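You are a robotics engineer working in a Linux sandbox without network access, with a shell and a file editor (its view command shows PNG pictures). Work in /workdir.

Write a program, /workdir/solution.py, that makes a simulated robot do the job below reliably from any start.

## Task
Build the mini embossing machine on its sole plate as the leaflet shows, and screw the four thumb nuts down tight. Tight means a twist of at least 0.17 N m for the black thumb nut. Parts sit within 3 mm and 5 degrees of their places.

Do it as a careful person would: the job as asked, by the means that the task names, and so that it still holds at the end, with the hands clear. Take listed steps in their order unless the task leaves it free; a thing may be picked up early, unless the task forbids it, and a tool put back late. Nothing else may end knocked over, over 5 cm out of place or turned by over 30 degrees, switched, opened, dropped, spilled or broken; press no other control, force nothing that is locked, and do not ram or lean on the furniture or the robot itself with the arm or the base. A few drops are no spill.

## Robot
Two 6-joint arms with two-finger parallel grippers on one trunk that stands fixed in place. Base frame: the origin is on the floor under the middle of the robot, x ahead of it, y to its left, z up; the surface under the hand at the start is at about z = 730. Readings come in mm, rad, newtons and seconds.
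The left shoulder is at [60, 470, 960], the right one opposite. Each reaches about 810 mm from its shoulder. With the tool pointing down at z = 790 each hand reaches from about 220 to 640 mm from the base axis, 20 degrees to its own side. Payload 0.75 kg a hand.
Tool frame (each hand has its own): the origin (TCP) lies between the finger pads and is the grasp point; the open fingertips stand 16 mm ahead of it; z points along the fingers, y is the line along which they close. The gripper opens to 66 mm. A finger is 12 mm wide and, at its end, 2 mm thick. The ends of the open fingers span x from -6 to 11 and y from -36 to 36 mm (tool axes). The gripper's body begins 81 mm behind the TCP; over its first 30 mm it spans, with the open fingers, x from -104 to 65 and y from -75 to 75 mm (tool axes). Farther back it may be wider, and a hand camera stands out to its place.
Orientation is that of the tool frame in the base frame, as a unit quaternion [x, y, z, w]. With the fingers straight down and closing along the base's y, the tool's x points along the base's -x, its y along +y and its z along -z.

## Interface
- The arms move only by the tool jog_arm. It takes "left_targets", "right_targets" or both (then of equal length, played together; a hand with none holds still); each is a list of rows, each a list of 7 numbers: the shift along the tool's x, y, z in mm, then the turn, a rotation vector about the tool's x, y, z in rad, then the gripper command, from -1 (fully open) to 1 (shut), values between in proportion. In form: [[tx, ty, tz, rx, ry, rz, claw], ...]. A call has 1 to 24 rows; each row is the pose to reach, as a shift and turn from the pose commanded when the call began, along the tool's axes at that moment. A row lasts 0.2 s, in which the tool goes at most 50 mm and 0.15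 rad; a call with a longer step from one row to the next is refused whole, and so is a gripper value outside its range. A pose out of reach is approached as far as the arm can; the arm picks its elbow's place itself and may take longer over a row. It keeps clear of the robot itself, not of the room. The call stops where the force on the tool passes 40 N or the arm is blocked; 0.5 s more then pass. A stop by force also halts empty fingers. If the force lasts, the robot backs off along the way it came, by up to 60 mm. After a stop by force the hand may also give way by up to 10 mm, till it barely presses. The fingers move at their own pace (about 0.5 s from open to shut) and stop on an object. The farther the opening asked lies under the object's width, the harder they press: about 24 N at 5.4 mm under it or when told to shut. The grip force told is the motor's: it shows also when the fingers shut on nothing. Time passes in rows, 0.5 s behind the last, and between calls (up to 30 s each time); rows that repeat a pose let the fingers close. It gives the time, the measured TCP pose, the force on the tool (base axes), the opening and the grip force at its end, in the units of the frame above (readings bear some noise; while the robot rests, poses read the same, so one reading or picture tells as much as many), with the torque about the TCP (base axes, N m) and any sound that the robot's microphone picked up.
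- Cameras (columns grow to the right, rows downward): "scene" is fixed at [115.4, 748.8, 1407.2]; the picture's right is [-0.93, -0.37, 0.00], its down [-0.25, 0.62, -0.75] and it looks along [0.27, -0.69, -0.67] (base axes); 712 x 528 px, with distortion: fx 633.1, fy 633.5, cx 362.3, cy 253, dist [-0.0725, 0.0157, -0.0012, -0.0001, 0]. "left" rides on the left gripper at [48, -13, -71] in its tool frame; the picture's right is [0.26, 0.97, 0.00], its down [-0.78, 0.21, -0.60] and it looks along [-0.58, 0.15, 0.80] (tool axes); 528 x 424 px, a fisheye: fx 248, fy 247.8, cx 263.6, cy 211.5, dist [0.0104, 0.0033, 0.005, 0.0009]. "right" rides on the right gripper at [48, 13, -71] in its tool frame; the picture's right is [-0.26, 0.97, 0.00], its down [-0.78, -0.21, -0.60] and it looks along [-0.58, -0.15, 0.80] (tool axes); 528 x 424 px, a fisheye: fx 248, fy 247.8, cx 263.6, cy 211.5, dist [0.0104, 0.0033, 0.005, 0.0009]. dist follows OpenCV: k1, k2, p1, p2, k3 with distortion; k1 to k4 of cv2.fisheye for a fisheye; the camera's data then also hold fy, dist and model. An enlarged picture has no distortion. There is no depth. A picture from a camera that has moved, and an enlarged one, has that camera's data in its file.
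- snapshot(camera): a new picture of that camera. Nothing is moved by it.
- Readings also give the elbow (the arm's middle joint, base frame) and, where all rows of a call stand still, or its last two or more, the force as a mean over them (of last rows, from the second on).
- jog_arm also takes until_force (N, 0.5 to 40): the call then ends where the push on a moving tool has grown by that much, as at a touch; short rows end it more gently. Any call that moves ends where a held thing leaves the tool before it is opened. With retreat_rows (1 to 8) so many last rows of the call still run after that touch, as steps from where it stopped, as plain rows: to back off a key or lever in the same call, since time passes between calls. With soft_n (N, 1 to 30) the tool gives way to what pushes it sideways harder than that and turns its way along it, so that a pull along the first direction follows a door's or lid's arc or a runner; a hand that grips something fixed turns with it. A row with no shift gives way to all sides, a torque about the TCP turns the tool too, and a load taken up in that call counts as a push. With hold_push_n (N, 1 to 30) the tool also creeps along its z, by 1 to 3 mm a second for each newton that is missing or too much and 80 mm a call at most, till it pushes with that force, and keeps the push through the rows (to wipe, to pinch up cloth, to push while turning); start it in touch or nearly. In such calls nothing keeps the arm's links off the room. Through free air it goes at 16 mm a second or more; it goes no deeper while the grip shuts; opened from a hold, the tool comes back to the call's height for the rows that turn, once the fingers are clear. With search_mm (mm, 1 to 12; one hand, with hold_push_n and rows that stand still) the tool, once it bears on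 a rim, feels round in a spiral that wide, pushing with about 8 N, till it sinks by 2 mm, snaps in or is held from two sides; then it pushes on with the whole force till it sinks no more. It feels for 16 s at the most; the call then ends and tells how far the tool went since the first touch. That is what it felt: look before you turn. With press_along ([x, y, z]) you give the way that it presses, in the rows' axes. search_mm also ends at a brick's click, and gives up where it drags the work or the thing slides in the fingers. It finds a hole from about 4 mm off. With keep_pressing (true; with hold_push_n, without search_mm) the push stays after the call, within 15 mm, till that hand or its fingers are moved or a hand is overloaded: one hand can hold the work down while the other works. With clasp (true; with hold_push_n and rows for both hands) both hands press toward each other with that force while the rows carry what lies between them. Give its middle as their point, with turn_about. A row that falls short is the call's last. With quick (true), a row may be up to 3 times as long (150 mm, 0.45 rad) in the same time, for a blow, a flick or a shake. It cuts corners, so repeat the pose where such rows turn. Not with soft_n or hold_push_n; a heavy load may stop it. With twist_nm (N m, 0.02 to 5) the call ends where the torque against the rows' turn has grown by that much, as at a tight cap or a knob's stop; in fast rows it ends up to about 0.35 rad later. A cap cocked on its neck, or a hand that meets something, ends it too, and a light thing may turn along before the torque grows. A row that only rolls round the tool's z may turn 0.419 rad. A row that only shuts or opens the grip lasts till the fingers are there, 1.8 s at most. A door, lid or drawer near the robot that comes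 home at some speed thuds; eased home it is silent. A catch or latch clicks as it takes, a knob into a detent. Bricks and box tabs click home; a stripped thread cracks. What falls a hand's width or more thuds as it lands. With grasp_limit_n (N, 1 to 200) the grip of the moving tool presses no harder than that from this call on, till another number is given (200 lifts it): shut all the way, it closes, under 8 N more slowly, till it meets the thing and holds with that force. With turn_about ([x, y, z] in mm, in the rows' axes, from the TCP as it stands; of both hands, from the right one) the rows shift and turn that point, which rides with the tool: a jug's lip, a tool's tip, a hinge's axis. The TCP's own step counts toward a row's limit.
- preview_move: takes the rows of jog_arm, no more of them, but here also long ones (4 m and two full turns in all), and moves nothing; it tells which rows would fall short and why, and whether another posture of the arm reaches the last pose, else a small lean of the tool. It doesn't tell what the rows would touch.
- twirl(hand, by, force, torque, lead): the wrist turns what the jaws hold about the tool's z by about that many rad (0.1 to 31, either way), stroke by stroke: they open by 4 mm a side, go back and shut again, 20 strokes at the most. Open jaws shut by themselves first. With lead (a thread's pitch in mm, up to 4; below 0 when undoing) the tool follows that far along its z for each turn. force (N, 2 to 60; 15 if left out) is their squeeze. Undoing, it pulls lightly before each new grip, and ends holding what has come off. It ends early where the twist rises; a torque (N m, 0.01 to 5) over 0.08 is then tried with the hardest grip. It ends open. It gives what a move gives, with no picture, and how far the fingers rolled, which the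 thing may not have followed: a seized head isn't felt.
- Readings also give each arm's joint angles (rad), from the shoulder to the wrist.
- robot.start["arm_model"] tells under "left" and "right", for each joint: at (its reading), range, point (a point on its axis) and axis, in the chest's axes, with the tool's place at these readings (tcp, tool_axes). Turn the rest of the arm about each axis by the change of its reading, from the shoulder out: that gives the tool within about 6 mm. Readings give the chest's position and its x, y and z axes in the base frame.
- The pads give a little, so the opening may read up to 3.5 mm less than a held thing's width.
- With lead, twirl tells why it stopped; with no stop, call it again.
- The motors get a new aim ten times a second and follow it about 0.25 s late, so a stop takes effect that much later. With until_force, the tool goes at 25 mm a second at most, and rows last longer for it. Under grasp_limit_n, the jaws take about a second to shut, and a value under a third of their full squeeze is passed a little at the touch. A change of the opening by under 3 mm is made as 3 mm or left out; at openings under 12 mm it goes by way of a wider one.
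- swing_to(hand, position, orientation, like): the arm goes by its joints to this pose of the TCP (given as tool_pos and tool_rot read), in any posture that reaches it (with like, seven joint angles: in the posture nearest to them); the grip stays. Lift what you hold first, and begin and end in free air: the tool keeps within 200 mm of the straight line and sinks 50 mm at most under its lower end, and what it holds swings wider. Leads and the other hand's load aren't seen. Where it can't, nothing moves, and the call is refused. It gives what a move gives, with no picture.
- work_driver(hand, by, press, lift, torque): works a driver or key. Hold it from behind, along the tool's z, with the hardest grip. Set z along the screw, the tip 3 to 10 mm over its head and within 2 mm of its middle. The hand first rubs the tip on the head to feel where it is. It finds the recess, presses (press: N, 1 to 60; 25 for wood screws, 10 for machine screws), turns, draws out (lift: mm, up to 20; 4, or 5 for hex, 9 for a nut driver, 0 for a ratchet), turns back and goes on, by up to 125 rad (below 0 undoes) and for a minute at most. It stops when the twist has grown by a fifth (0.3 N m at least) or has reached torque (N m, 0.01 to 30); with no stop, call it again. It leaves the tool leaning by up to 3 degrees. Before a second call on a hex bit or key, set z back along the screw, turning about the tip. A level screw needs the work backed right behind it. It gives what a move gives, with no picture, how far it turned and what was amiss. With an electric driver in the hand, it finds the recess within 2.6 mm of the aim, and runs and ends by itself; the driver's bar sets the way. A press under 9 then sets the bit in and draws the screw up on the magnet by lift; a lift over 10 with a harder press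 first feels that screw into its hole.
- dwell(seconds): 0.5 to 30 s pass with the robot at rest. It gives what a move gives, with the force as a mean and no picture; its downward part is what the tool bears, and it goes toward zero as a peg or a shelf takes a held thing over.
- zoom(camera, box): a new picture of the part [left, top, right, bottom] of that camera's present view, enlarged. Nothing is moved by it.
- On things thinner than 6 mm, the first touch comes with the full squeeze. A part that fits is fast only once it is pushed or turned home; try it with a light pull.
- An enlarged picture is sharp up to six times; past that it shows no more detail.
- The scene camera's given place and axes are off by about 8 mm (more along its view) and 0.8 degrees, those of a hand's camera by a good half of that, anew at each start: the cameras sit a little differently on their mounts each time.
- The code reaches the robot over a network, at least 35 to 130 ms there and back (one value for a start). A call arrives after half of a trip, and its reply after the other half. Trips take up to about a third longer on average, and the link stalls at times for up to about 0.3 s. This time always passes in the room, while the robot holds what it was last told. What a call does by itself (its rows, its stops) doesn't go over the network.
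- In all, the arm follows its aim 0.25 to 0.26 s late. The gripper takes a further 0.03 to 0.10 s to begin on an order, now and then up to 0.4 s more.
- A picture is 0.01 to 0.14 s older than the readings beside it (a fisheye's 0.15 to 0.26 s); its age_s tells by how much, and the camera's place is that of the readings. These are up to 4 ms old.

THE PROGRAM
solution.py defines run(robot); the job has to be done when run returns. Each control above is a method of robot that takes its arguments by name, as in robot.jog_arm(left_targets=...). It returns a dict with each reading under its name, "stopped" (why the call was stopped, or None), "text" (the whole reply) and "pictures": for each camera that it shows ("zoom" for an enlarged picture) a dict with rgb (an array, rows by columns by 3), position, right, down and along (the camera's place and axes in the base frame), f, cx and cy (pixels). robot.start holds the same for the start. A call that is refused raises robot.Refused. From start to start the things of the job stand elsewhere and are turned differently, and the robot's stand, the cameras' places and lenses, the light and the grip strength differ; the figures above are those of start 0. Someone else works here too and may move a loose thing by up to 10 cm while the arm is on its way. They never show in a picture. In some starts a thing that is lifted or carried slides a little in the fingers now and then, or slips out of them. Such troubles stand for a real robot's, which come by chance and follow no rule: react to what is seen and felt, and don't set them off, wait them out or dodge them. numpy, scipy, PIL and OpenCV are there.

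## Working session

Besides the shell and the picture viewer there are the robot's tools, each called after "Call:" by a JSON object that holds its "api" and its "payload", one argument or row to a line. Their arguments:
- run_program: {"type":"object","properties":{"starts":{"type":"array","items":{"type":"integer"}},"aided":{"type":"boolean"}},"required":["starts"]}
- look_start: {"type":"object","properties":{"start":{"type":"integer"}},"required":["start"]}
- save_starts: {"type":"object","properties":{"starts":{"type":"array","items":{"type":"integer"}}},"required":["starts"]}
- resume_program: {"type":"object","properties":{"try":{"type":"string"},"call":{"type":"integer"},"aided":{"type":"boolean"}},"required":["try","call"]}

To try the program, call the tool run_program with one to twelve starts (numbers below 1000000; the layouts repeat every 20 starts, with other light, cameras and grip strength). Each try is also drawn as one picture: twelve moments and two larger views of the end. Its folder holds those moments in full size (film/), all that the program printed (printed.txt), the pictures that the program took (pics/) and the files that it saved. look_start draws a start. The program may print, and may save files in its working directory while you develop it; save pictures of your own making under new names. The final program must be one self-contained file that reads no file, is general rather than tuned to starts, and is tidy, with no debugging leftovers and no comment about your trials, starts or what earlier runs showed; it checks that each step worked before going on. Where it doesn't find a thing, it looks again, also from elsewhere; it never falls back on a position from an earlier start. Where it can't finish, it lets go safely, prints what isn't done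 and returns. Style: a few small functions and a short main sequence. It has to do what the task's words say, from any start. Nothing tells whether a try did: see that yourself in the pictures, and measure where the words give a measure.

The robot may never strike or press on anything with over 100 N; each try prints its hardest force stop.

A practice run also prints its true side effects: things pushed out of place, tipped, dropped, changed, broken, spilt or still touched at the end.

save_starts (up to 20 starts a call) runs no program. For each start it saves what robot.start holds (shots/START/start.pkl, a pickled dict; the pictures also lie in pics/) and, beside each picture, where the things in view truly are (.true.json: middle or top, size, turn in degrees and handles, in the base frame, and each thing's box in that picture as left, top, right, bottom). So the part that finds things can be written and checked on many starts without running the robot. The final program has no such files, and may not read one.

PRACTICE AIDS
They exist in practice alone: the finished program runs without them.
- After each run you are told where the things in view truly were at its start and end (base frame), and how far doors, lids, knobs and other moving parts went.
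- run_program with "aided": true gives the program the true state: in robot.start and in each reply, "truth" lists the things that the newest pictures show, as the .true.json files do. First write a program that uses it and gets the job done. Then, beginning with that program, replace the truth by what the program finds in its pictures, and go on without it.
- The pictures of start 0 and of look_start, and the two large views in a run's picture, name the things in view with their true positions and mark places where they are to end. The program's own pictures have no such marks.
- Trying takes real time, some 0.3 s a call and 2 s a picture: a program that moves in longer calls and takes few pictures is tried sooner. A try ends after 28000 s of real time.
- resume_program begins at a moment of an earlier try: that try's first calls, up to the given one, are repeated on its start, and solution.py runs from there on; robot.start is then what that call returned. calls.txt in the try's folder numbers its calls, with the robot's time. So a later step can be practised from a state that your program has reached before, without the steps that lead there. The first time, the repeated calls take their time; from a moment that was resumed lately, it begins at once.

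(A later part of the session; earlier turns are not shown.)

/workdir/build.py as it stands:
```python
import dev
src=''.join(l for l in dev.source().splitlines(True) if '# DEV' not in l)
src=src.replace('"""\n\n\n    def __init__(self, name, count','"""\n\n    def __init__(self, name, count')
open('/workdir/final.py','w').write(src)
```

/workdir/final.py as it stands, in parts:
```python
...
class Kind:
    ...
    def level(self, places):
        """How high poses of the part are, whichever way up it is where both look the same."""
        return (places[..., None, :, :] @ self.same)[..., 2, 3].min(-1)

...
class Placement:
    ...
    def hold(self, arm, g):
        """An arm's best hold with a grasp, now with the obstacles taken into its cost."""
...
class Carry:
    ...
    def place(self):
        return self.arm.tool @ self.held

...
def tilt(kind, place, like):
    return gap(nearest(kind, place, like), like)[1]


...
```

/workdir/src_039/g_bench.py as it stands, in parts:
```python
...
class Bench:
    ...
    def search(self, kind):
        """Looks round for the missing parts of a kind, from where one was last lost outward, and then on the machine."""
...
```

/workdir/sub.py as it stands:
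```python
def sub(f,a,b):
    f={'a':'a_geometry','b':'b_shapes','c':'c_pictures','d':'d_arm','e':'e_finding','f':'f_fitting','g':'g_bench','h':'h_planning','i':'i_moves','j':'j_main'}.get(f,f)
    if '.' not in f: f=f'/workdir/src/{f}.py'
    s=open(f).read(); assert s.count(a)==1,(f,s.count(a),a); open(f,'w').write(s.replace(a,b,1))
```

```bash
cd /workdir && grep -v "  jog\| scan " runs/039_start260/log.txt | awk '/PICK cream/{f=1} f' | head -90 | cut -c1-175
```

```text
[319 t=409] PICK cream bearing block [-37. 211.  21.] share 0.86 tilt 0 ('left', 'lean', 7, 'w', 14.0, 'open', 32.0, 'cost', 0.8, 'seat', 'skew', 0)
[324 t=419]  confirm [-0.8 -2.2  0.4  0.1  0.  -0.1] share 0.73
[331 t=428]  held [ 0.6 -0.5 -0.3  0.1 -0.3  0.4] share 0.70
[331 t=428] PUT (array([ 0., 46., 30.]), 'lean', 7, 'seat')
[336 t=435]  held [-0.   0.2  0.2  0.1 -0.  -0.3] share 0.68
[347 t=450]  lower True [-0.5 -0.6  0.4]
[347 t=450]  insert True [-0.6 -0.6  0.4 -0.   0.1 -0.1]
[353 t=455]  inspect [-0.3 -0.6  0.2  0.3 -0.2 -0.5] share 0.71
[353 t=455] [checkpoint : call 353, t=455]
[353 t=455] PICK cream bearing block [ 96. 103.  21.] share 0.86 tilt 180 ('left', 'lean', 23, 'w', 14.0, 'open', 32.0, 'cost', 3.2, 'seat', 'skew', 0)
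[357 t=461]  confirm [-2.6 -3.4 -0.2 -0.1  0.  -0.3] share 0.80
[364 t=471]  held [-0.1 -0.4 -0.3 -0.2 -0.3  0. ] share 0.68
[364 t=471] PUT (array([  0., -46.,  72.]), 'lean', 22, 'seat')
[369 t=478]  held [-0.  -0.1  0.1 -0.3 -0.  -0.1] share 0.74
[380 t=493]  lower True [-0.1  0.1  1. ]
[380 t=493]  insert True [ 0.1  0.2 -1.  -0.1 -0.1 -0.1]
[387 t=499]  inspect [ 0.6  0.1  0.  -0.4  0.1 -0.1] share 0.76
[387 t=499] [checkpoint : call 387, t=499]
[387 t=499] PICK roller with crank [  22. -266.   33.] share 0.93 tilt 0 ('right', 'lean', 7, 'w', 22.0, 'open', 40.0, 'cost', 0.9, 'seat', 'skew', 0)
[392 t=506]  confirm [-1.4 -0.   0.  -0.   0.  -0.4] share 0.88
[400 t=516]  held [ 0.4 -0.4  0.4  0.4 -0.   0.2] share 0.81
[400 t=516] PUT (array([ 0.,  0., 72.]), 'lean', 7, 'seat')
[405 t=521]  held [-0.1  0.1 -0.4 -0.3  0.   0.1] share 0.71
[411 t=530]  lower False [1.6 1.7 6.3]
[412 t=533]  FELT ['the right tool went since the first touch: [-0.5, -0.7, -7.4]']
[413 t=533]  held [ 0.2  0.2 -0.4 -2.2 -0.  -0.1] share 0.69
[414 t=536]  insert True [ 1.1  1.  -1.4 -1.5 -0.5  0.1]
[422 t=542]  inspect [ 1.4  2.  -1.4 -2.9  1.3  0. ] share 0.78
[422 t=542] [checkpoint : call 422, t=542]
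[422 t=542] PICK orange bearing block [ -5. 306.  12.] share 0.93 tilt 0 ('left', 'lean', 7, 'w', 14.0, 'open', 32.0, 'cost', 1.4, 'seat', 'skew', 0)
[427 t=550]  confirm [-0.7  0.4  0.3  0.1  0.   0.2] share 0.89
[437 t=561]  held [ 0.2  0.7 -0.6  0.4 -0.9 -0. ] share 0.86
[437 t=561] PUT (array([ 0., 46., 78.]), 'lean', 8, 'seat')
[442 t=567]  held [-0.4 -0.4  0.7 -0.6  0.3  0.1] share 0.76
[448 t=575]  lower True [ 0.1 -0.3 -0.2]
[448 t=575]  insert True [-0.1  0.3 -0.2  0.1  0.1 -0. ]
[455 t=582]  inspect [ 0.8  0.5  0.1 -1.  -2.2 -0.1] share 0.87
[455 t=582] [checkpoint : call 455, t=582]
[455 t=582] PICK orange bearing block [116. 194.  10.] share 0.93 tilt 0 ('left', 'lean', 30, 'w', 14.0, 'open', 32.0, 'cost', 3.1, 'seat', 'skew', 0)
[460 t=593]  confirm [ 1.8  1.4  2.2  0.1 -0.3  0.4] share 0.83
[465 t=600]  held [-0.7 -0.4  0.4 -0.2  0.2 -0.5] share 0.80
[465 t=600] PUT (array([  0., -46.,  72.]), 'lean', 30, 'seat')
[470 t=606]  held [-0.6 -0.1 -0.5 -0.1 -0.1 -0. ] share 0.79
[478 t=616]  lower False [ 2.2 -0.5 17.2]
[479 t=635]  FELT ['the left tool went since the first touch: [-2.5, 2.4, -1.4]']
[480 t=635]  held [  5.4   0.5  -4.6   0.4 -15.7   0.6] share 0.74
[481 t=638]  insert False [  3.7  -0.2  -5.1   2.3 -12.   -1.4]
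[484 t=640]  held [-3.1 -0.3  6.7 -0.2 14.5 -0.9] share 0.80
[484 t=640] PUT (array([  0., -46.,  72.]), 'lean', 31, 'seat')
[502 t=668]  inspect [  1.  -10.1   5.8   0.9  -3.1  20.3] share 0.41
[502 t=668] SAY Trying again: the orange bearing block does not sit in its place.
[589 t=834] [checkpoint : call 589, t=834]
[589 t=834] PICK orange bearing block [ 14. -30.  87.] share 0.81 tilt 0 ('right', 'lean', 0, 'w', 14.0, 'open', 32.0, 'cost', 1.9, 'seat', 'skew', 0)
[593 t=855]  confirm [ 0.2  0.6 -0.2 -0.4 -2.9 -0.3] share 0.85
[603 t=866]  held [-0.1 -0.2  0.6 -0.1 -0.3 -0.3] share 0.85
[603 t=866] PUT (array([  0., -46.,  72.]), 'lean', 0, 'seat')
[608 t=869]  held [-0.1  0.  -0.1 -0.  -0.1 -0. ] share 0.82
[615 t=877]  lower False [-2.1  0.3 36.8]
[616 t=881]  FELT ['the right tool went since the first touch: [-0.9, 0.5, -7.3]']
[617 t=881]  held [-1.6 -0.3 22.5 -0.  38.1  0.7] share 0.84
[618 t=883]  insert False [ 2.  -1.3 52.3 -0.3 38.1  0.7]
[622 t=887]  held [ 0.   0.  -0.1  0.1 -0.5 -0. ] share 0.83
[622 t=887] PUT (array([  0., -46.,  72.]), 'lean', 37, 'seat')
[628 t=895]  held [ 0.1 -0.2  0.4 -0.2 -1.4 -0.2] share 0.83
[635 t=902]  lower False [ 1.8  0.1 37.3]
[636 t=907]  FELT ['the right tool went since the first touch: [-0.6, -1.2, -5.3]']
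[637 t=907]  held [-2.3  0.3  8.9  0.2 17.  -0.3] share 0.90
[638 t=908]  insert False [-1.1 -1.2 40.9  0.9 16.5 -0.1]
[643 t=912]  held [ 0.   0.1 -0.1  0.2 -0.   0. ] share 0.89
[643 t=912] PUT (array([  0., -46.,  78.]), 'lean', 53, 'seat')
[648 t=916]  held [-0.1 -0.2  0.1 -0.5  0.4  0.1] share 0.90
[654 t=924]  lower True [ 0.7 -0.3  1.2]
[654 t=924]  insert True [ 0.7 -0.4  1.1 -0.2 -0.1 -0. ]
[669 t=946]  inspect [   6.     8.8   27.3 -177.4  -24.9   -5.2] share 0.40
[669 t=946] SAY Trying again: the orange bearing block does not sit in its place.
[680 t=958] [checkpoint : call 680, t=958]
[680 t=958] PICK orange bearing block [102. -63.  17.] share 0.83 tilt 172 ('right', 'lean', 50, 'w', 24.0, 'open', 34.0, 'cost', 17.7, 'seat', 'skew', 38)
[685 t=998]  confirm [ 2.6  1.2  0.4  0.3  0.8 -0.2] share 0.90
[692 t=1007]  held [ -0.7  -8.3   2.  -38.   -0.4  -0.8] share 0.91
[692 t=1007] PUT None
[697 t=1015]  lower True [1.4 1.2 1.2]
[702 t=1022] SAY Trying again: the orange bearing block is not held in a way that gets it to its seat.
[702 t=1022] [checkpoint : call 702, t=1022]
[702 t=1022] PICK orange bearing block [105. -65.  15.] share 1.00 tilt 140 ('right', 'lean', 50, 'w', 24.0, 'open', 34.0, 'cost', 11.6, 'seat', 'skew', 0)
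[709 t=1043] SAY Trying again: the orange bearing block is not where it was seen.
[709 t=1043] [checkpoint : call 709, t=1043]
[709 t=1043] PICK orange bearing block [106. -64.  16.] share 1.00 tilt 173 ('right', 'lean', 8, 'w', 14.0, 'open', 24.0, 'cost', 19.3, 'stop', 'skew', 0)
[715 t=1064]  confirm [-0.  -0.3  0.1  0.1  0.   0.4] share 0.87
[725 t=1076]  held [ 0.2  0.1 -0.   0.5  1.  -0.4] share 0.85
[725 t=1076] PUT (array([-145.,  -12.,   38.]), 'lean', 76, 'stop')
```

View /workdir/runs/039_start260/film.png

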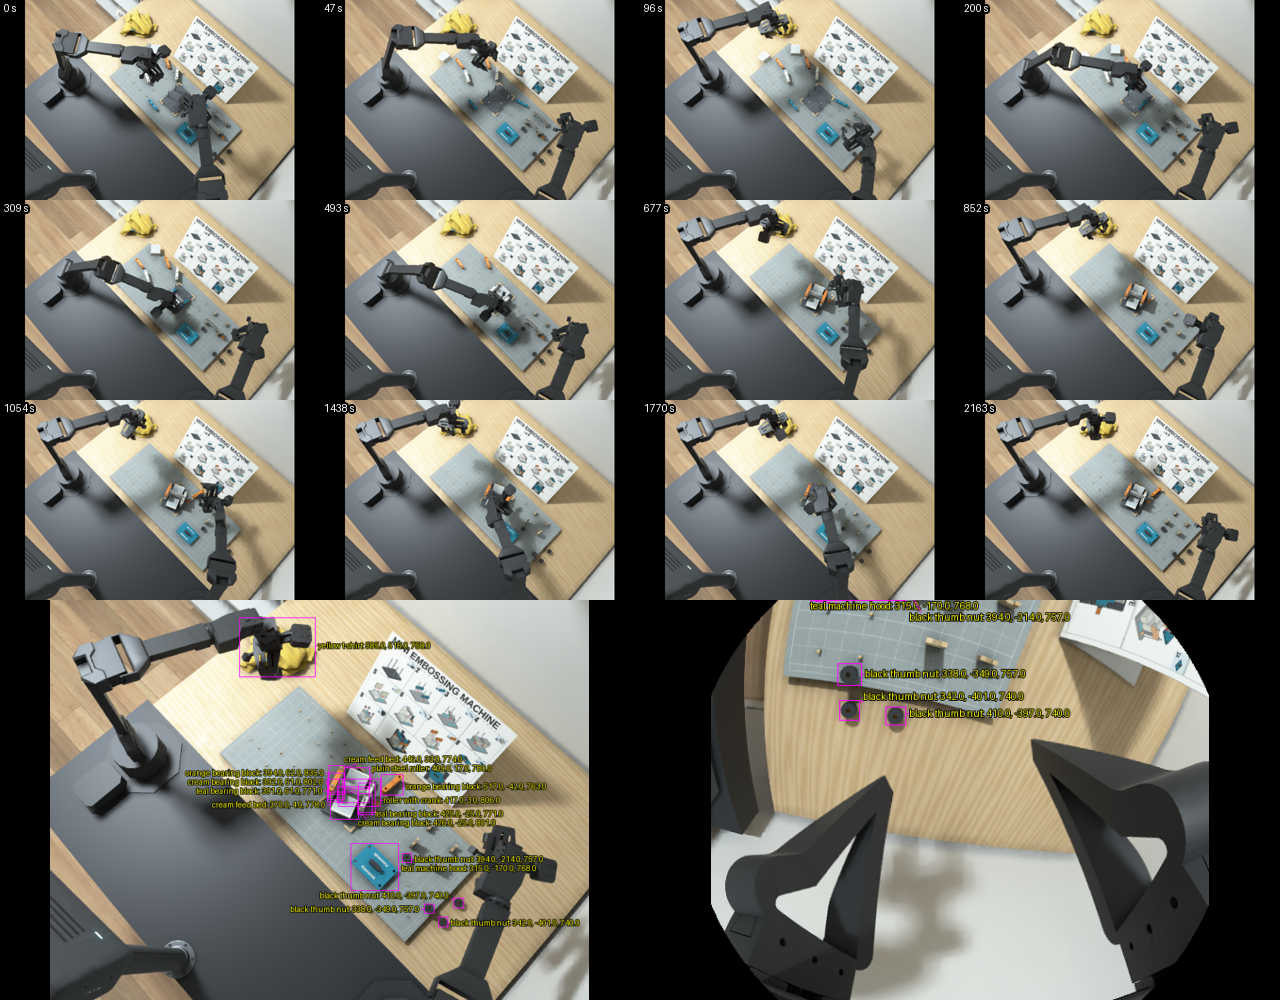

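```bash
cd /workdir && awk -F'[][ ]' '$2>=470 && $2<=502' runs/039_start260/log.txt | sed 's/; the commanded.*//' | cut -c1-215; echo; echo "--- other retries after a failed insert:"; for d in runs/0{28,29,30,34,38,39}_start*; do grep -H "insert False" $d/log.txt | head -2 | sed 's/runs\///; s/\/log.txt//' | cut -c1-110; done
```

```text
[470 t=606]  held [-0.6 -0.1 -0.5 -0.1 -0.1 -0. ] share 0.79
[471 t=608]    jog l 2 tip [-14.7 -45.  132.5] lean 30 w 12.8 F [-10.9  22.3  -1. ] M [ 0.13 -0.03  0.03] 
[472 t=609]    jog l 2 tip [-13.  -46.7 131.5] lean 30 w 12.8 F [ 11.3 -25.1  -0.3] M [0.27 0.09 0.14] 
[473 t=610]    jog l 2 tip [-13.  -46.7 131.7] lean 30 w 12.8 F [  5.6 -10.6  -3.5] M [-0.17 -0.01 -0.11] 
[474 t=611]    jog l 2 tip [-14.5 -46.4 129.7] lean 30 w 12.8 F [ 12.6 -27.5  -0.8] M [0.24 0.15 0.15] 
[475 t=612]    jog l 2 tip [-15.6 -46.2 131. ] lean 30 w 12.8 F [  4.8 -10.5  -4. ] M [0.11 0.13 0.05] 
[476 t=613]    jog l 2 tip [-14.9 -47.3 131.2] lean 30 w 12.8 F [ 11.5 -27.6  -1.4] M [0.22 0.22 0.13] 
[477 t=614]    jog l 4 tip [-13.6 -47.1 122.7] lean 30 w 12.8 F [-2.2  2.6  3.8] M [0.26 0.15 0.13] 
[478 t=616]    jog l 5 tip [-12.2 -47.  106.8] lean 30 w 12.8 F [ 2.1 -3.8  5. ] M [0.28 0.21 0.14] 
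[478 t=616]  lower False [ 2.2 -0.5 17.2]
[479 t=635]    jog l 2 tip [-14.1 -44.9  88.2] lean 34 w 13.1 F [  8.  -15.    4.7] M [ 0.21 -0.29  0.23] 
[479 t=635]  FELT ['the left tool went since the first touch: [-2.5, 2.4, -1.4]']
[480 t=635]  held [  5.4   0.5  -4.6   0.4 -15.7   0.6] share 0.74
[481 t=638]    jog l 2 tip [-14.2 -44.8  88.3] lean 34 w 13.1 F [ 12.6 -25.8   1.3] M [ 0.32 -0.29  0.28] 
[481 t=638]  insert False [  3.7  -0.2  -5.1   2.3 -12.   -1.4]
[482 t=638]    jog l 2 tip [-14.2 -44.7  88.4] lean 33 w 13.1 F [  9.2 -15.8  -1.9] M [-0.07 -0.36 -0.01] 
[483 t=640]    jog l 6 tip [-14.  -37.9 113.5] lean 28 w 13.1 F [-4.  16.3 -4.2] M [-0.73 -0.31 -0.32] 
[484 t=640]  held [-3.1 -0.3  6.7 -0.2 14.5 -0.9] share 0.80
[484 t=640] PUT (array([  0., -46.,  72.]), 'lean', 31, 'seat')
[485 t=643]    jog l 3 tip [-22.7 -32.1 132.4] lean 25 w 13.4 F [-12.6  24.4 -14.2] M [-0.5  -0.17 -0.15] 
[486 t=644]    jog l 3 tip [-19.2 -33.9 136.8] lean 26 w 13.8 F [ -8.2  16.2 -17.4] M [-0.68  0.12 -0.03] 
[487 t=645]    jog l 2 tip [-16.5 -36.3 141.7] lean 27 w 13.8 F [ -4.7  10.  -19.4] M [-0.74  0.06 -0.07] 
[488 t=646]    jog l 2 tip [-17.3 -35.1 158.9] lean 26 w 13.8 F [ -6.5  13.  -20.6] M [-0.62 -0.24 -0.03] 
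[489 t=648]    jog l 10 tip [ 53.6  52.7 174.5] lean 27 w 0.0 F [-7.4 10.6 -3.9] M [-0.26 -0.1  -0.08] stopped in row 4 (left hand): the held thing left the tool
[490 t=649]    jog l 1 tip [ 53.5  52.8 174.6] lean 27 w 19.8 F [-7.4 10.4 -3. ] M [-0.22 -0.1  -0.13] 
[491 t=650]    jog l 2 tip [ 53.6  52.8 178.2] lean 27 w 19.8 F [ 14.6 -20.1   0.9] M [0.13 0.01 0.02] 
[492 t=651]    jog l 5 tip [ 52.8  53.7 215.9] lean 27 w 19.8 F [-11.1  16.1  -7.1] M [-0.29 -0.09 -0.14] 
[493 t=653]    jog l 1 tip [ 53.3  52.9 223.7] lean 27 w 65.6 F [-15.4  21.5  -7.2] M [-0.25 -0.12 -0.12] 
[496 t=656]    jog l 10 tip [  6.1 -34.7 182.6] lean 24 w 65.6 F [ 20.  -21.5   2.7] M [ 0.29  0.13 -0.14] 
[499 t=664]    jog l 21 tip [ -5.2 -31.6 173.7] lean 17 w 65.6 F [-14.1  20.8  -3.7] M [-0.24 -0.07  0.05] 
[500 t=668]    jog l 18 tip [ -9.  -39.5 183.5] lean 25 w 65.6 F [-3.6  7.8  0.3] M [0.02 0.11 0.05] 
[502 t=668]  inspect [  1.  -10.1   5.8   0.9  -3.1  20.3] share 0.41
[502 t=668] SAY Trying again: the orange bearing block does not sit in its place.
[502 t=668] scan [  0. -46.] orange bearing block

--- other retries after a failed insert:
028_start82:[281 t=406]  insert False [-0.2  1.  -2.  -3.9 -0.5  1.7]
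028_start87:[142 t=190]  insert False [  7.3  -6.4 -13.4   0.3  -2.8  14.4]
028_start87:[315 t=419]  insert False [-1.3  2.7 -0.8 -4.8  0.2 -1.7]
028_start96:[342 t=437]  insert False [10.2 -5.   2.5  0.2 -2.3 -1.5]
028_start96:[416 t=552]  insert False [  4.   -1.  -66.    0.4  -5.4   0.3]
028_start98:[236 t=312]  insert False [ 0.7  2.2  1.7 -0.2 -9.6  0.1]
028_start98:[257 t=352]  insert False [ 0.   1.1  4.7  0.1 -9.7 -0.8]
029_start113:[400 t=554]  insert False [  7.7 -13.1  -1.5   0.8   0.5   1.1]
030_start126:[311 t=388]  insert False [ 0.9 -0.5 -0.9 -0.1 -0.2  0.1]
030_start126:[692 t=1046]  insert False [-1.4  6.   9.3  0.2  0.3  0.1]
030_start134:[367 t=484]  insert False [ 1.3 -0.9 -3.7  1.5 -0.3 -0.7]
030_start138:[724 t=1198]  insert False [ 0.6 -1.   3.8 -0.4 -0.8 -0.2]
034_start141:[713 t=947]  insert False [ 2.1 -2.   2.8 -0.2 -0.6 -0.4]
034_start143:[882 t=1477]  insert False [ 0.2 -0.3  0.3  0.4 -0.7  0.1]
034_start143:[917 t=1528]  insert False [ 0.6  0.3 -0.6 -0.2 -0.3  0. ]
034_start147:[527 t=777]  insert False [12.1 19.6  8.   1.4  0.7 -0.6]
034_start149:[319 t=423]  insert False [ 1.5 -1.5 -4.   0.2 -0.3  0.1]
039_start260:[481 t=638]  insert False [  3.7  -0.2  -5.1   2.3 -12.   -1.4]
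039_start260:[618 t=883]  insert False [ 2.  -1.3 52.3 -0.3 38.1  0.7]
039_start270:[377 t=463]  insert False [ 6.6 -9.5  0.2  1.  -2.9 -2.5]
039_start278:[668 t=974]  insert False [-0.9 -0.1 -1.   0.3  0.5 -0.2]
```

```bash
cd /workdir && python3 - <<'E'
import re,glob
import numpy as np
for f in sorted(glob.glob('runs/0[23]*_start*/log.txt')):
    if int(f[5:8])<28: continue
    L=open(f).read().split('\n'); kind=None
    for i,l in enumerate(L):
        if 'PICK' in l: kind=l.split('PICK ')[1][:11]
        if 'insert False' in l:
            j=next((k for k in range(i,min(i+15,len(L))) if ' held ' in L[k] and 'jog' not in L[k]),None)
            h=max(k for k in range(i) if 'PUT' in L[k] and k<i and k>i-200) if any('PUT' in x for x in L[max(i-200,0):i]) else None
            tips=lambda a,b:[np.array(re.search(r'tip \[([^\]]*)\]',x).group(1).split(),float) for x in L[a:b] if 'jog' in x]
            if j is None or h is None: continue
            over=tips(h,i)[0:6]; after=tips(i,j)
            k=next(k for k in range(h,i) if ' held ' in L[k] and 'jog' not in L[k])
            t0=tips(h,k)
            if after and t0: print(f[5:17],kind,'over',t0[-1],'after lift',after[-1],'short %.1f'%(t0[-1][2]-after[-1][2]),'side %.1f'%np.linalg.norm((t0[-1]-after[-1])[:2]))
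E
```

```text
028_start82/ feed bed [  over [ 42.1   3.6 139.4] after lift [ 39.8   2.7 143.7] short -4.3 side 2.5
028_start87/ teal bearin over [  2.  -50.2 134.5] after lift [  1.3 -54.8 126.3] short 8.2 side 4.7
028_start87/ feed bed [- over [ 42.9  16.9 142.3] after lift [ 39.5  17.5 136.5] short 5.8 side 3.5
028_start87/ feed bed [- over [ 42.8  15.7 149.7] after lift [ 37.1  19.1 139.8] short 9.9 side 6.6
028_start87/ thumb nut [ over [ 27.8 -46.8 135.6] after lift [ 26.1 -48.1 124.8] short 10.8 side 2.1
028_start87/ thumb nut [ over [ 25.9 -49.1 138. ] after lift [ 26.4 -50.9 133. ] short 5.0 side 1.9
028_start96/ feed bed [- over [ 41.8   2.3 151.3] after lift [ 42.4   6.7 117.9] short 33.4 side 4.4
028_start96/ cream beari over [-26.5 -46.5 158.1] after lift [-28.7 -43.8 150.9] short 7.2 side 3.5
028_start96/ orange bear over [-25.1 -47.5 138. ] after lift [-26.3 -44.4 129.9] short 8.1 side 3.3
028_start96/ thumb nut [ over [ 27.7  42.7 138.3] after lift [ 23.2  45.4 132.1] short 6.2 side 5.2
028_start98/ feed bed [- over [-37.    0.8 138.8] after lift [-37.1   2.5 133.5] short 5.3 side 1.7
028_start98/ feed bed [- over [-39.9  -1.9 145.6] after lift [-43.6   1.1 138.3] short 7.3 side 4.8
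028_start98/ feed bed [- over [-37.3   1.1 145.2] after lift [-38.4   3.5 122.6] short 22.6 side 2.6
029_start113 cream beari over [-26.  -45.5 152.9] after lift [-34.8 -51.4 138.4] short 14.5 side 10.6
030_start126 feed bed [- over [ 38.7   2.6 139. ] after lift [ 40.5   2.  140.6] short -1.6 side 1.9
030_start126 thumb nut [ over [ 27.3 -48.6 128.4] after lift [ 27.1 -47.9 130.1] short -1.7 side 0.7
030_start134 feed bed [- over [ 41.4 -16.4 146.7] after lift [ 39.4 -18.1 136. ] short 10.7 side 2.6
030_start138 thumb nut [ over [ 28.5  43.7 129.3] after lift [ 27.8  46.2 125.4] short 3.9 side 2.6
034_start141 thumb nut [ over [ 30.3 -46.6 136.9] after lift [ 27.9 -45.4 127.4] short 9.5 side 2.7
034_start143 thumb nut [ over [-25.8 -45.8 138. ] after lift [-29.3 -49.1 136.4] short 1.6 side 4.8
034_start143 thumb nut [ over [-26.9 -44.9 141.6] after lift [-29.3 -47.2 132.2] short 9.4 side 3.3
034_start147 orange bear over [-13.6 -40.2 129.6] after lift [-13.1 -45.1 143. ] short -13.4 side 4.9
034_start149 feed bed [- over [ 40.8   3.9 139.4] after lift [ 41.1   3.6 150.3] short -10.9 side 0.4
036_start201 teal bearin over [-31.8 -43.9 143.1] after lift [-34.9 -49.2 128.9] short 14.2 side 6.1
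036_start201 teal bearin over [-34.  -47.8 131.4] after lift [-32.3 -46.  138.7] short -7.3 side 2.5
036_start203 feed bed [- over [-55.8   0.5 129. ] after lift [-55.3   0.7 131.3] short -2.3 side 0.5
036_start207 cream beari over [-11.4  45.  143.4] after lift [-17.9  38.5 135.1] short 8.3 side 9.2
036_start208 feed bed [- over [ 40.5 -16.1 152.6] after lift [ 19.  -11.1 126.6] short 26.0 side 22.1
036_start208 cream beari over [  1.1  47.3 153.8] after lift [ -4.9  44.5 134.4] short 19.4 side 6.6
036_start208 cream beari over [-13.5  45.8 155.9] after lift [-12.9  46.1 158.5] short -2.6 side 0.7
039_start260 orange bear over [-13.5 -45.  139.4] after lift [-14.  -37.9 113.5] short 25.9 side 7.1
039_start260 orange bear over [-26.2 -46.5 140.2] after lift [-27.6 -46.8 135.8] short 4.4 side 1.4
039_start260 orange bear over [ 26.4 -45.8 134.2] after lift [ 26.4 -45.9 133.9] short 0.3 side 0.1
039_start260 orange bear over [-10.2 -46.6 135.2] after lift [-12.8 -45.1 138.9] short -3.7 side 3.0
039_start260 orange bear over [ -9.3 -47.1 141.2] after lift [-12. -44. 135.] short 6.2 side 4.1
039_start260 orange bear over [-11.3 -44.8 134.9] after lift [-11.5 -45.4 136.3] short -1.4 side 0.6
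039_start260 orange bear over [-10.1 -44.6 138.6] after lift [-10.5 -44.6 137.1] short 1.5 side 0.4
039_start260 orange bear over [-12.2 -43.4 134.2] after lift [-15.2 -47.2 127.8] short 6.4 side 4.8
039_start260 orange bear over [ -8.7 -44.  136.2] after lift [-11.5 -45.8 136.1] short 0.1 side 3.3
039_start260 orange bear over [-12.2 -46.1 141.7] after lift [-12.7 -45.7 136.3] short 5.4 side 0.6
039_start260 orange bear over [-11.  -45.8 140. ] after lift [-12.3 -47.8 140.8] short -0.8 side 2.4
039_start260 orange bear over [-12.1 -47.1 141.8] after lift [-12.6 -47.3 135.7] short 6.1 side 0.5
039_start260 orange bear over [-12.5 -45.4 139.3] after lift [-13.2 -47.2 138.4] short 0.9 side 1.9
039_start260 orange bear over [-12.7 -46.8 139.2] after lift [-12.7 -48.  135.5] short 3.7 side 1.2
039_start260 orange bear over [  0.2 -45.6 137.4] after lift [ -0.6 -44.7 139.9] short -2.5 side 1.2
039_start260 orange bear over [ -0.5 -45.5 135.7] after lift [ -1.  -44.2 143.6] short -7.9 side 1.4
039_start260 orange bear over [  1.5 -44.1 141.4] after lift [ -0.6 -47.4 131.9] short 9.5 side 3.9
039_start260 orange bear over [  1.9 -45.4 136.3] after lift [  2.1 -44.8 140.9] short -4.6 side 0.6
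039_start260 orange bear over [  2.1 -45.3 136.6] after lift [  1.5 -46.3 133.8] short 2.8 side 1.2
039_start260 orange bear over [  1.7 -43.5 139.8] after lift [  1.7 -45.9 135.1] short 4.7 side 2.4
039_start260 orange bear over [ -1.6 -46.9 134.2] after lift [  0.6 -45.9 135.7] short -1.5 side 2.4
039_start260 orange bear over [ -1.9 -46.6 137. ] after lift [ -3.9 -45.5 130.9] short 6.1 side 2.3
039_start260 orange bear over [ -0.3 -46.7 133.5] after lift [ -1.4 -47.7 132.3] short 1.2 side 1.5
039_start260 orange bear over [  0.6 -46.2 135.3] after lift [ -0.4 -45.8 134.2] short 1.1 side 1.1
039_start260 orange bear over [  0.9 -45.5 137.3] after lift [  0.2 -45.6 136.7] short 0.6 side 0.7
039_start260 orange bear over [  0.6 -44.9 138.9] after lift [ -0.  -45.3 134.7] short 4.2 side 0.7
039_start260 orange bear over [-27.1 -46.  133.5] after lift [-25.9 -45.5 140.3] short -6.8 side 1.3
039_start260 orange bear over [ 24.  -45.8 138.9] after lift [ 23.8 -46.  137. ] short 1.9 side 0.3
039_start260 orange bear over [ 25.6 -46.  141.6] after lift [ 22.9 -46.4 135.3] short 6.3 side 2.7
039_start260 orange bear over [ 25.1 -45.7 138. ] after lift [ 25.2 -45.8 136.9] short 1.1 side 0.1
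039_start270 feed bed [1 over [ 42.3   3.5 143.9] after lift [ 31.1  -2.2 120.3] short 23.6 side 12.6
039_start278 thumb nut [ over [ 29.9 -46.7 141. ] after lift [ 27.5 -46.8 140.4] short 0.6 side 2.4
```

```bash
cd /workdir && export OPENBLAS_NUM_THREADS=1 && python3 - <<'E'
from sub import sub
sub('i','''        """Brings the part down into its seat, by feel where it sticks. False if it has not gone in."""''',
'''        """Brings the part down into its seat, by feel where it sticks. False if it has not gone in.
        A part that is deep on the rods is guided by them, and would take the machine along if it were pulled up."""''')
sub('i','''        sunk = kind.level(place) < kind.rim - 3.5
        return sunk and norm(place[:2, 3] - hold.place[:2, 3]) < 4 and tilt(kind, place, hold.place) < 8
''','''        depth = kind.rim - kind.level(place)
        offset, slant = (8, 20) if depth > 20 else (4, 8)
        return depth > 3.5 and norm(place[:2, 3] - hold.place[:2, 3]) < offset and tilt(kind, place, hold.place) < slant
''')
E
python3 dev.py && python3 build.py && python3 lint.py | head -1; awk 'length>128' final.py; grep -n "DEV\|open(\|pickle\|truth" final.py; timeout 300 python3 mock.py 10 | tail -1; diff final_037.py final.py; cp final.py final_040.py; rm -rf src_040; cp -r src src_040; cp final.py solution.py
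```

```text
long fit_grid 30
10 built 15 moves 16 calls 566 sim 916 cpu 17 {'feed b hand': (22, -1.5)}
1385c1385,1386
< NUT_TURNS, NUT_TWIST = 5.8, .22
---
> NUT_TURNS = 5.8
> SNUG, FIRM = .22, .42
1537c1538,1539
<         """Brings the part down into its seat, by feel where it sticks. False if it has not gone in."""
---
>         """Brings the part down into its seat, by feel where it sticks. False if it has not gone in.
>         A part that is deep on the rods is guided by them, and would take the machine along if it were pulled up."""
1549,1550c1551,1553
<         sunk = kind.level(place) < kind.rim - 3.5
<         return sunk and norm(place[:2, 3] - hold.place[:2, 3]) < 4 and tilt(kind, place, hold.place) < 8
---
>         depth = kind.rim - kind.level(place)
>         offset, slant = (8, 20) if depth > 20 else (4, 8)
>         return depth > 3.5 and norm(place[:2, 3] - hold.place[:2, 3]) < offset and tilt(kind, place, hold.place) < slant
1664a1668,1682
> def swivel(arm, stroke, end):
>     """Opens the fingers and takes them along a stroke to one of its poses."""
>     steps = np.linspace(gap(arm.tool, stroke)[1].argmin(), end, len(stroke))
>     arm.opening = STROKE_OPENING
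>     arm.insist(arm.solve(stroke[steps.round().astype(int)]))
> 
> 
> def twist(arm, stroke, torque):
>     """Shuts the fingers on a nut and turns along a stroke, up to a torque. Gives the turns made."""
>     arm.settle(stroke[0], within=2, tries=2)
>     arm.opening = 0
>     arm.follow(arm.solve(stroke), twist_nm=torque)
>     return max(gap(arm.tool, stroke)[1].argmin(), 4) / 72
> 
> 
1666,1667c1684,1685
<     """Turns a nut that stands so high over its seat, stroke by stroke, till it resists in two strokes running.
<     Gives the arm, whether the nut resisted, and the turns made."""
---
>     """Turns a nut that stands so high over its seat, stroke by stroke, till it is snug in two strokes running,
>     and then gives it a short firm twist. Gives the arm, whether all that worked, and the turns made."""
1669c1687
<     middle = reached = len(stroke) // 2
---
>     middle = len(stroke) // 2
1677,1678c1695,1696
<     turns, stops = 0, 0
<     while turns < height + 2.5 and stops < 2:
---
>     turns, stops, gripped = 0, 0, True
>     while gripped and turns < height + 2.5 and stops < 2:
1680,1690c1698,1706
<         arm.opening = STROKE_OPENING
<         arm.insist(arm.solve(tools[reached::-1]))
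<         arm.settle(tools[0], within=2, tries=2)
<         arm.opening = 0
<         arm.follow(arm.solve(tools), twist_nm=NUT_TWIST)
<         reached = gap(arm.tool, tools)[1].argmin()
<         turns, stops = turns + max(reached, 4) / 72, (stops + 1) * ('torque' in (arm.stopped or ''))
<         if abs(arm.width - 23) > 3:
<             break
<     arm.opening = STROKE_OPENING
<     arm.insist(arm.solve(tools[np.linspace(reached, middle, 22).astype(int)]))
---
>         swivel(arm, tools, 0)
>         turns += twist(arm, tools, SNUG)
>         stops, gripped = (stops + 1) * ('torque' in (arm.stopped or '')), abs(arm.width - 23) < 3
>     if gripped and stops == 2:
>         first = max(middle - 7, 0)
>         swivel(arm, tools, first)
>         twist(arm, tools[first:first + 15], FIRM)
>         gripped = abs(arm.width - 23) < 3 and 'force' not in (arm.stopped or '')
>     swivel(arm, tools, middle)
1692c1708
<     return arm, stops == 2, turns
---
>     return arm, gripped and stops == 2, turns
```

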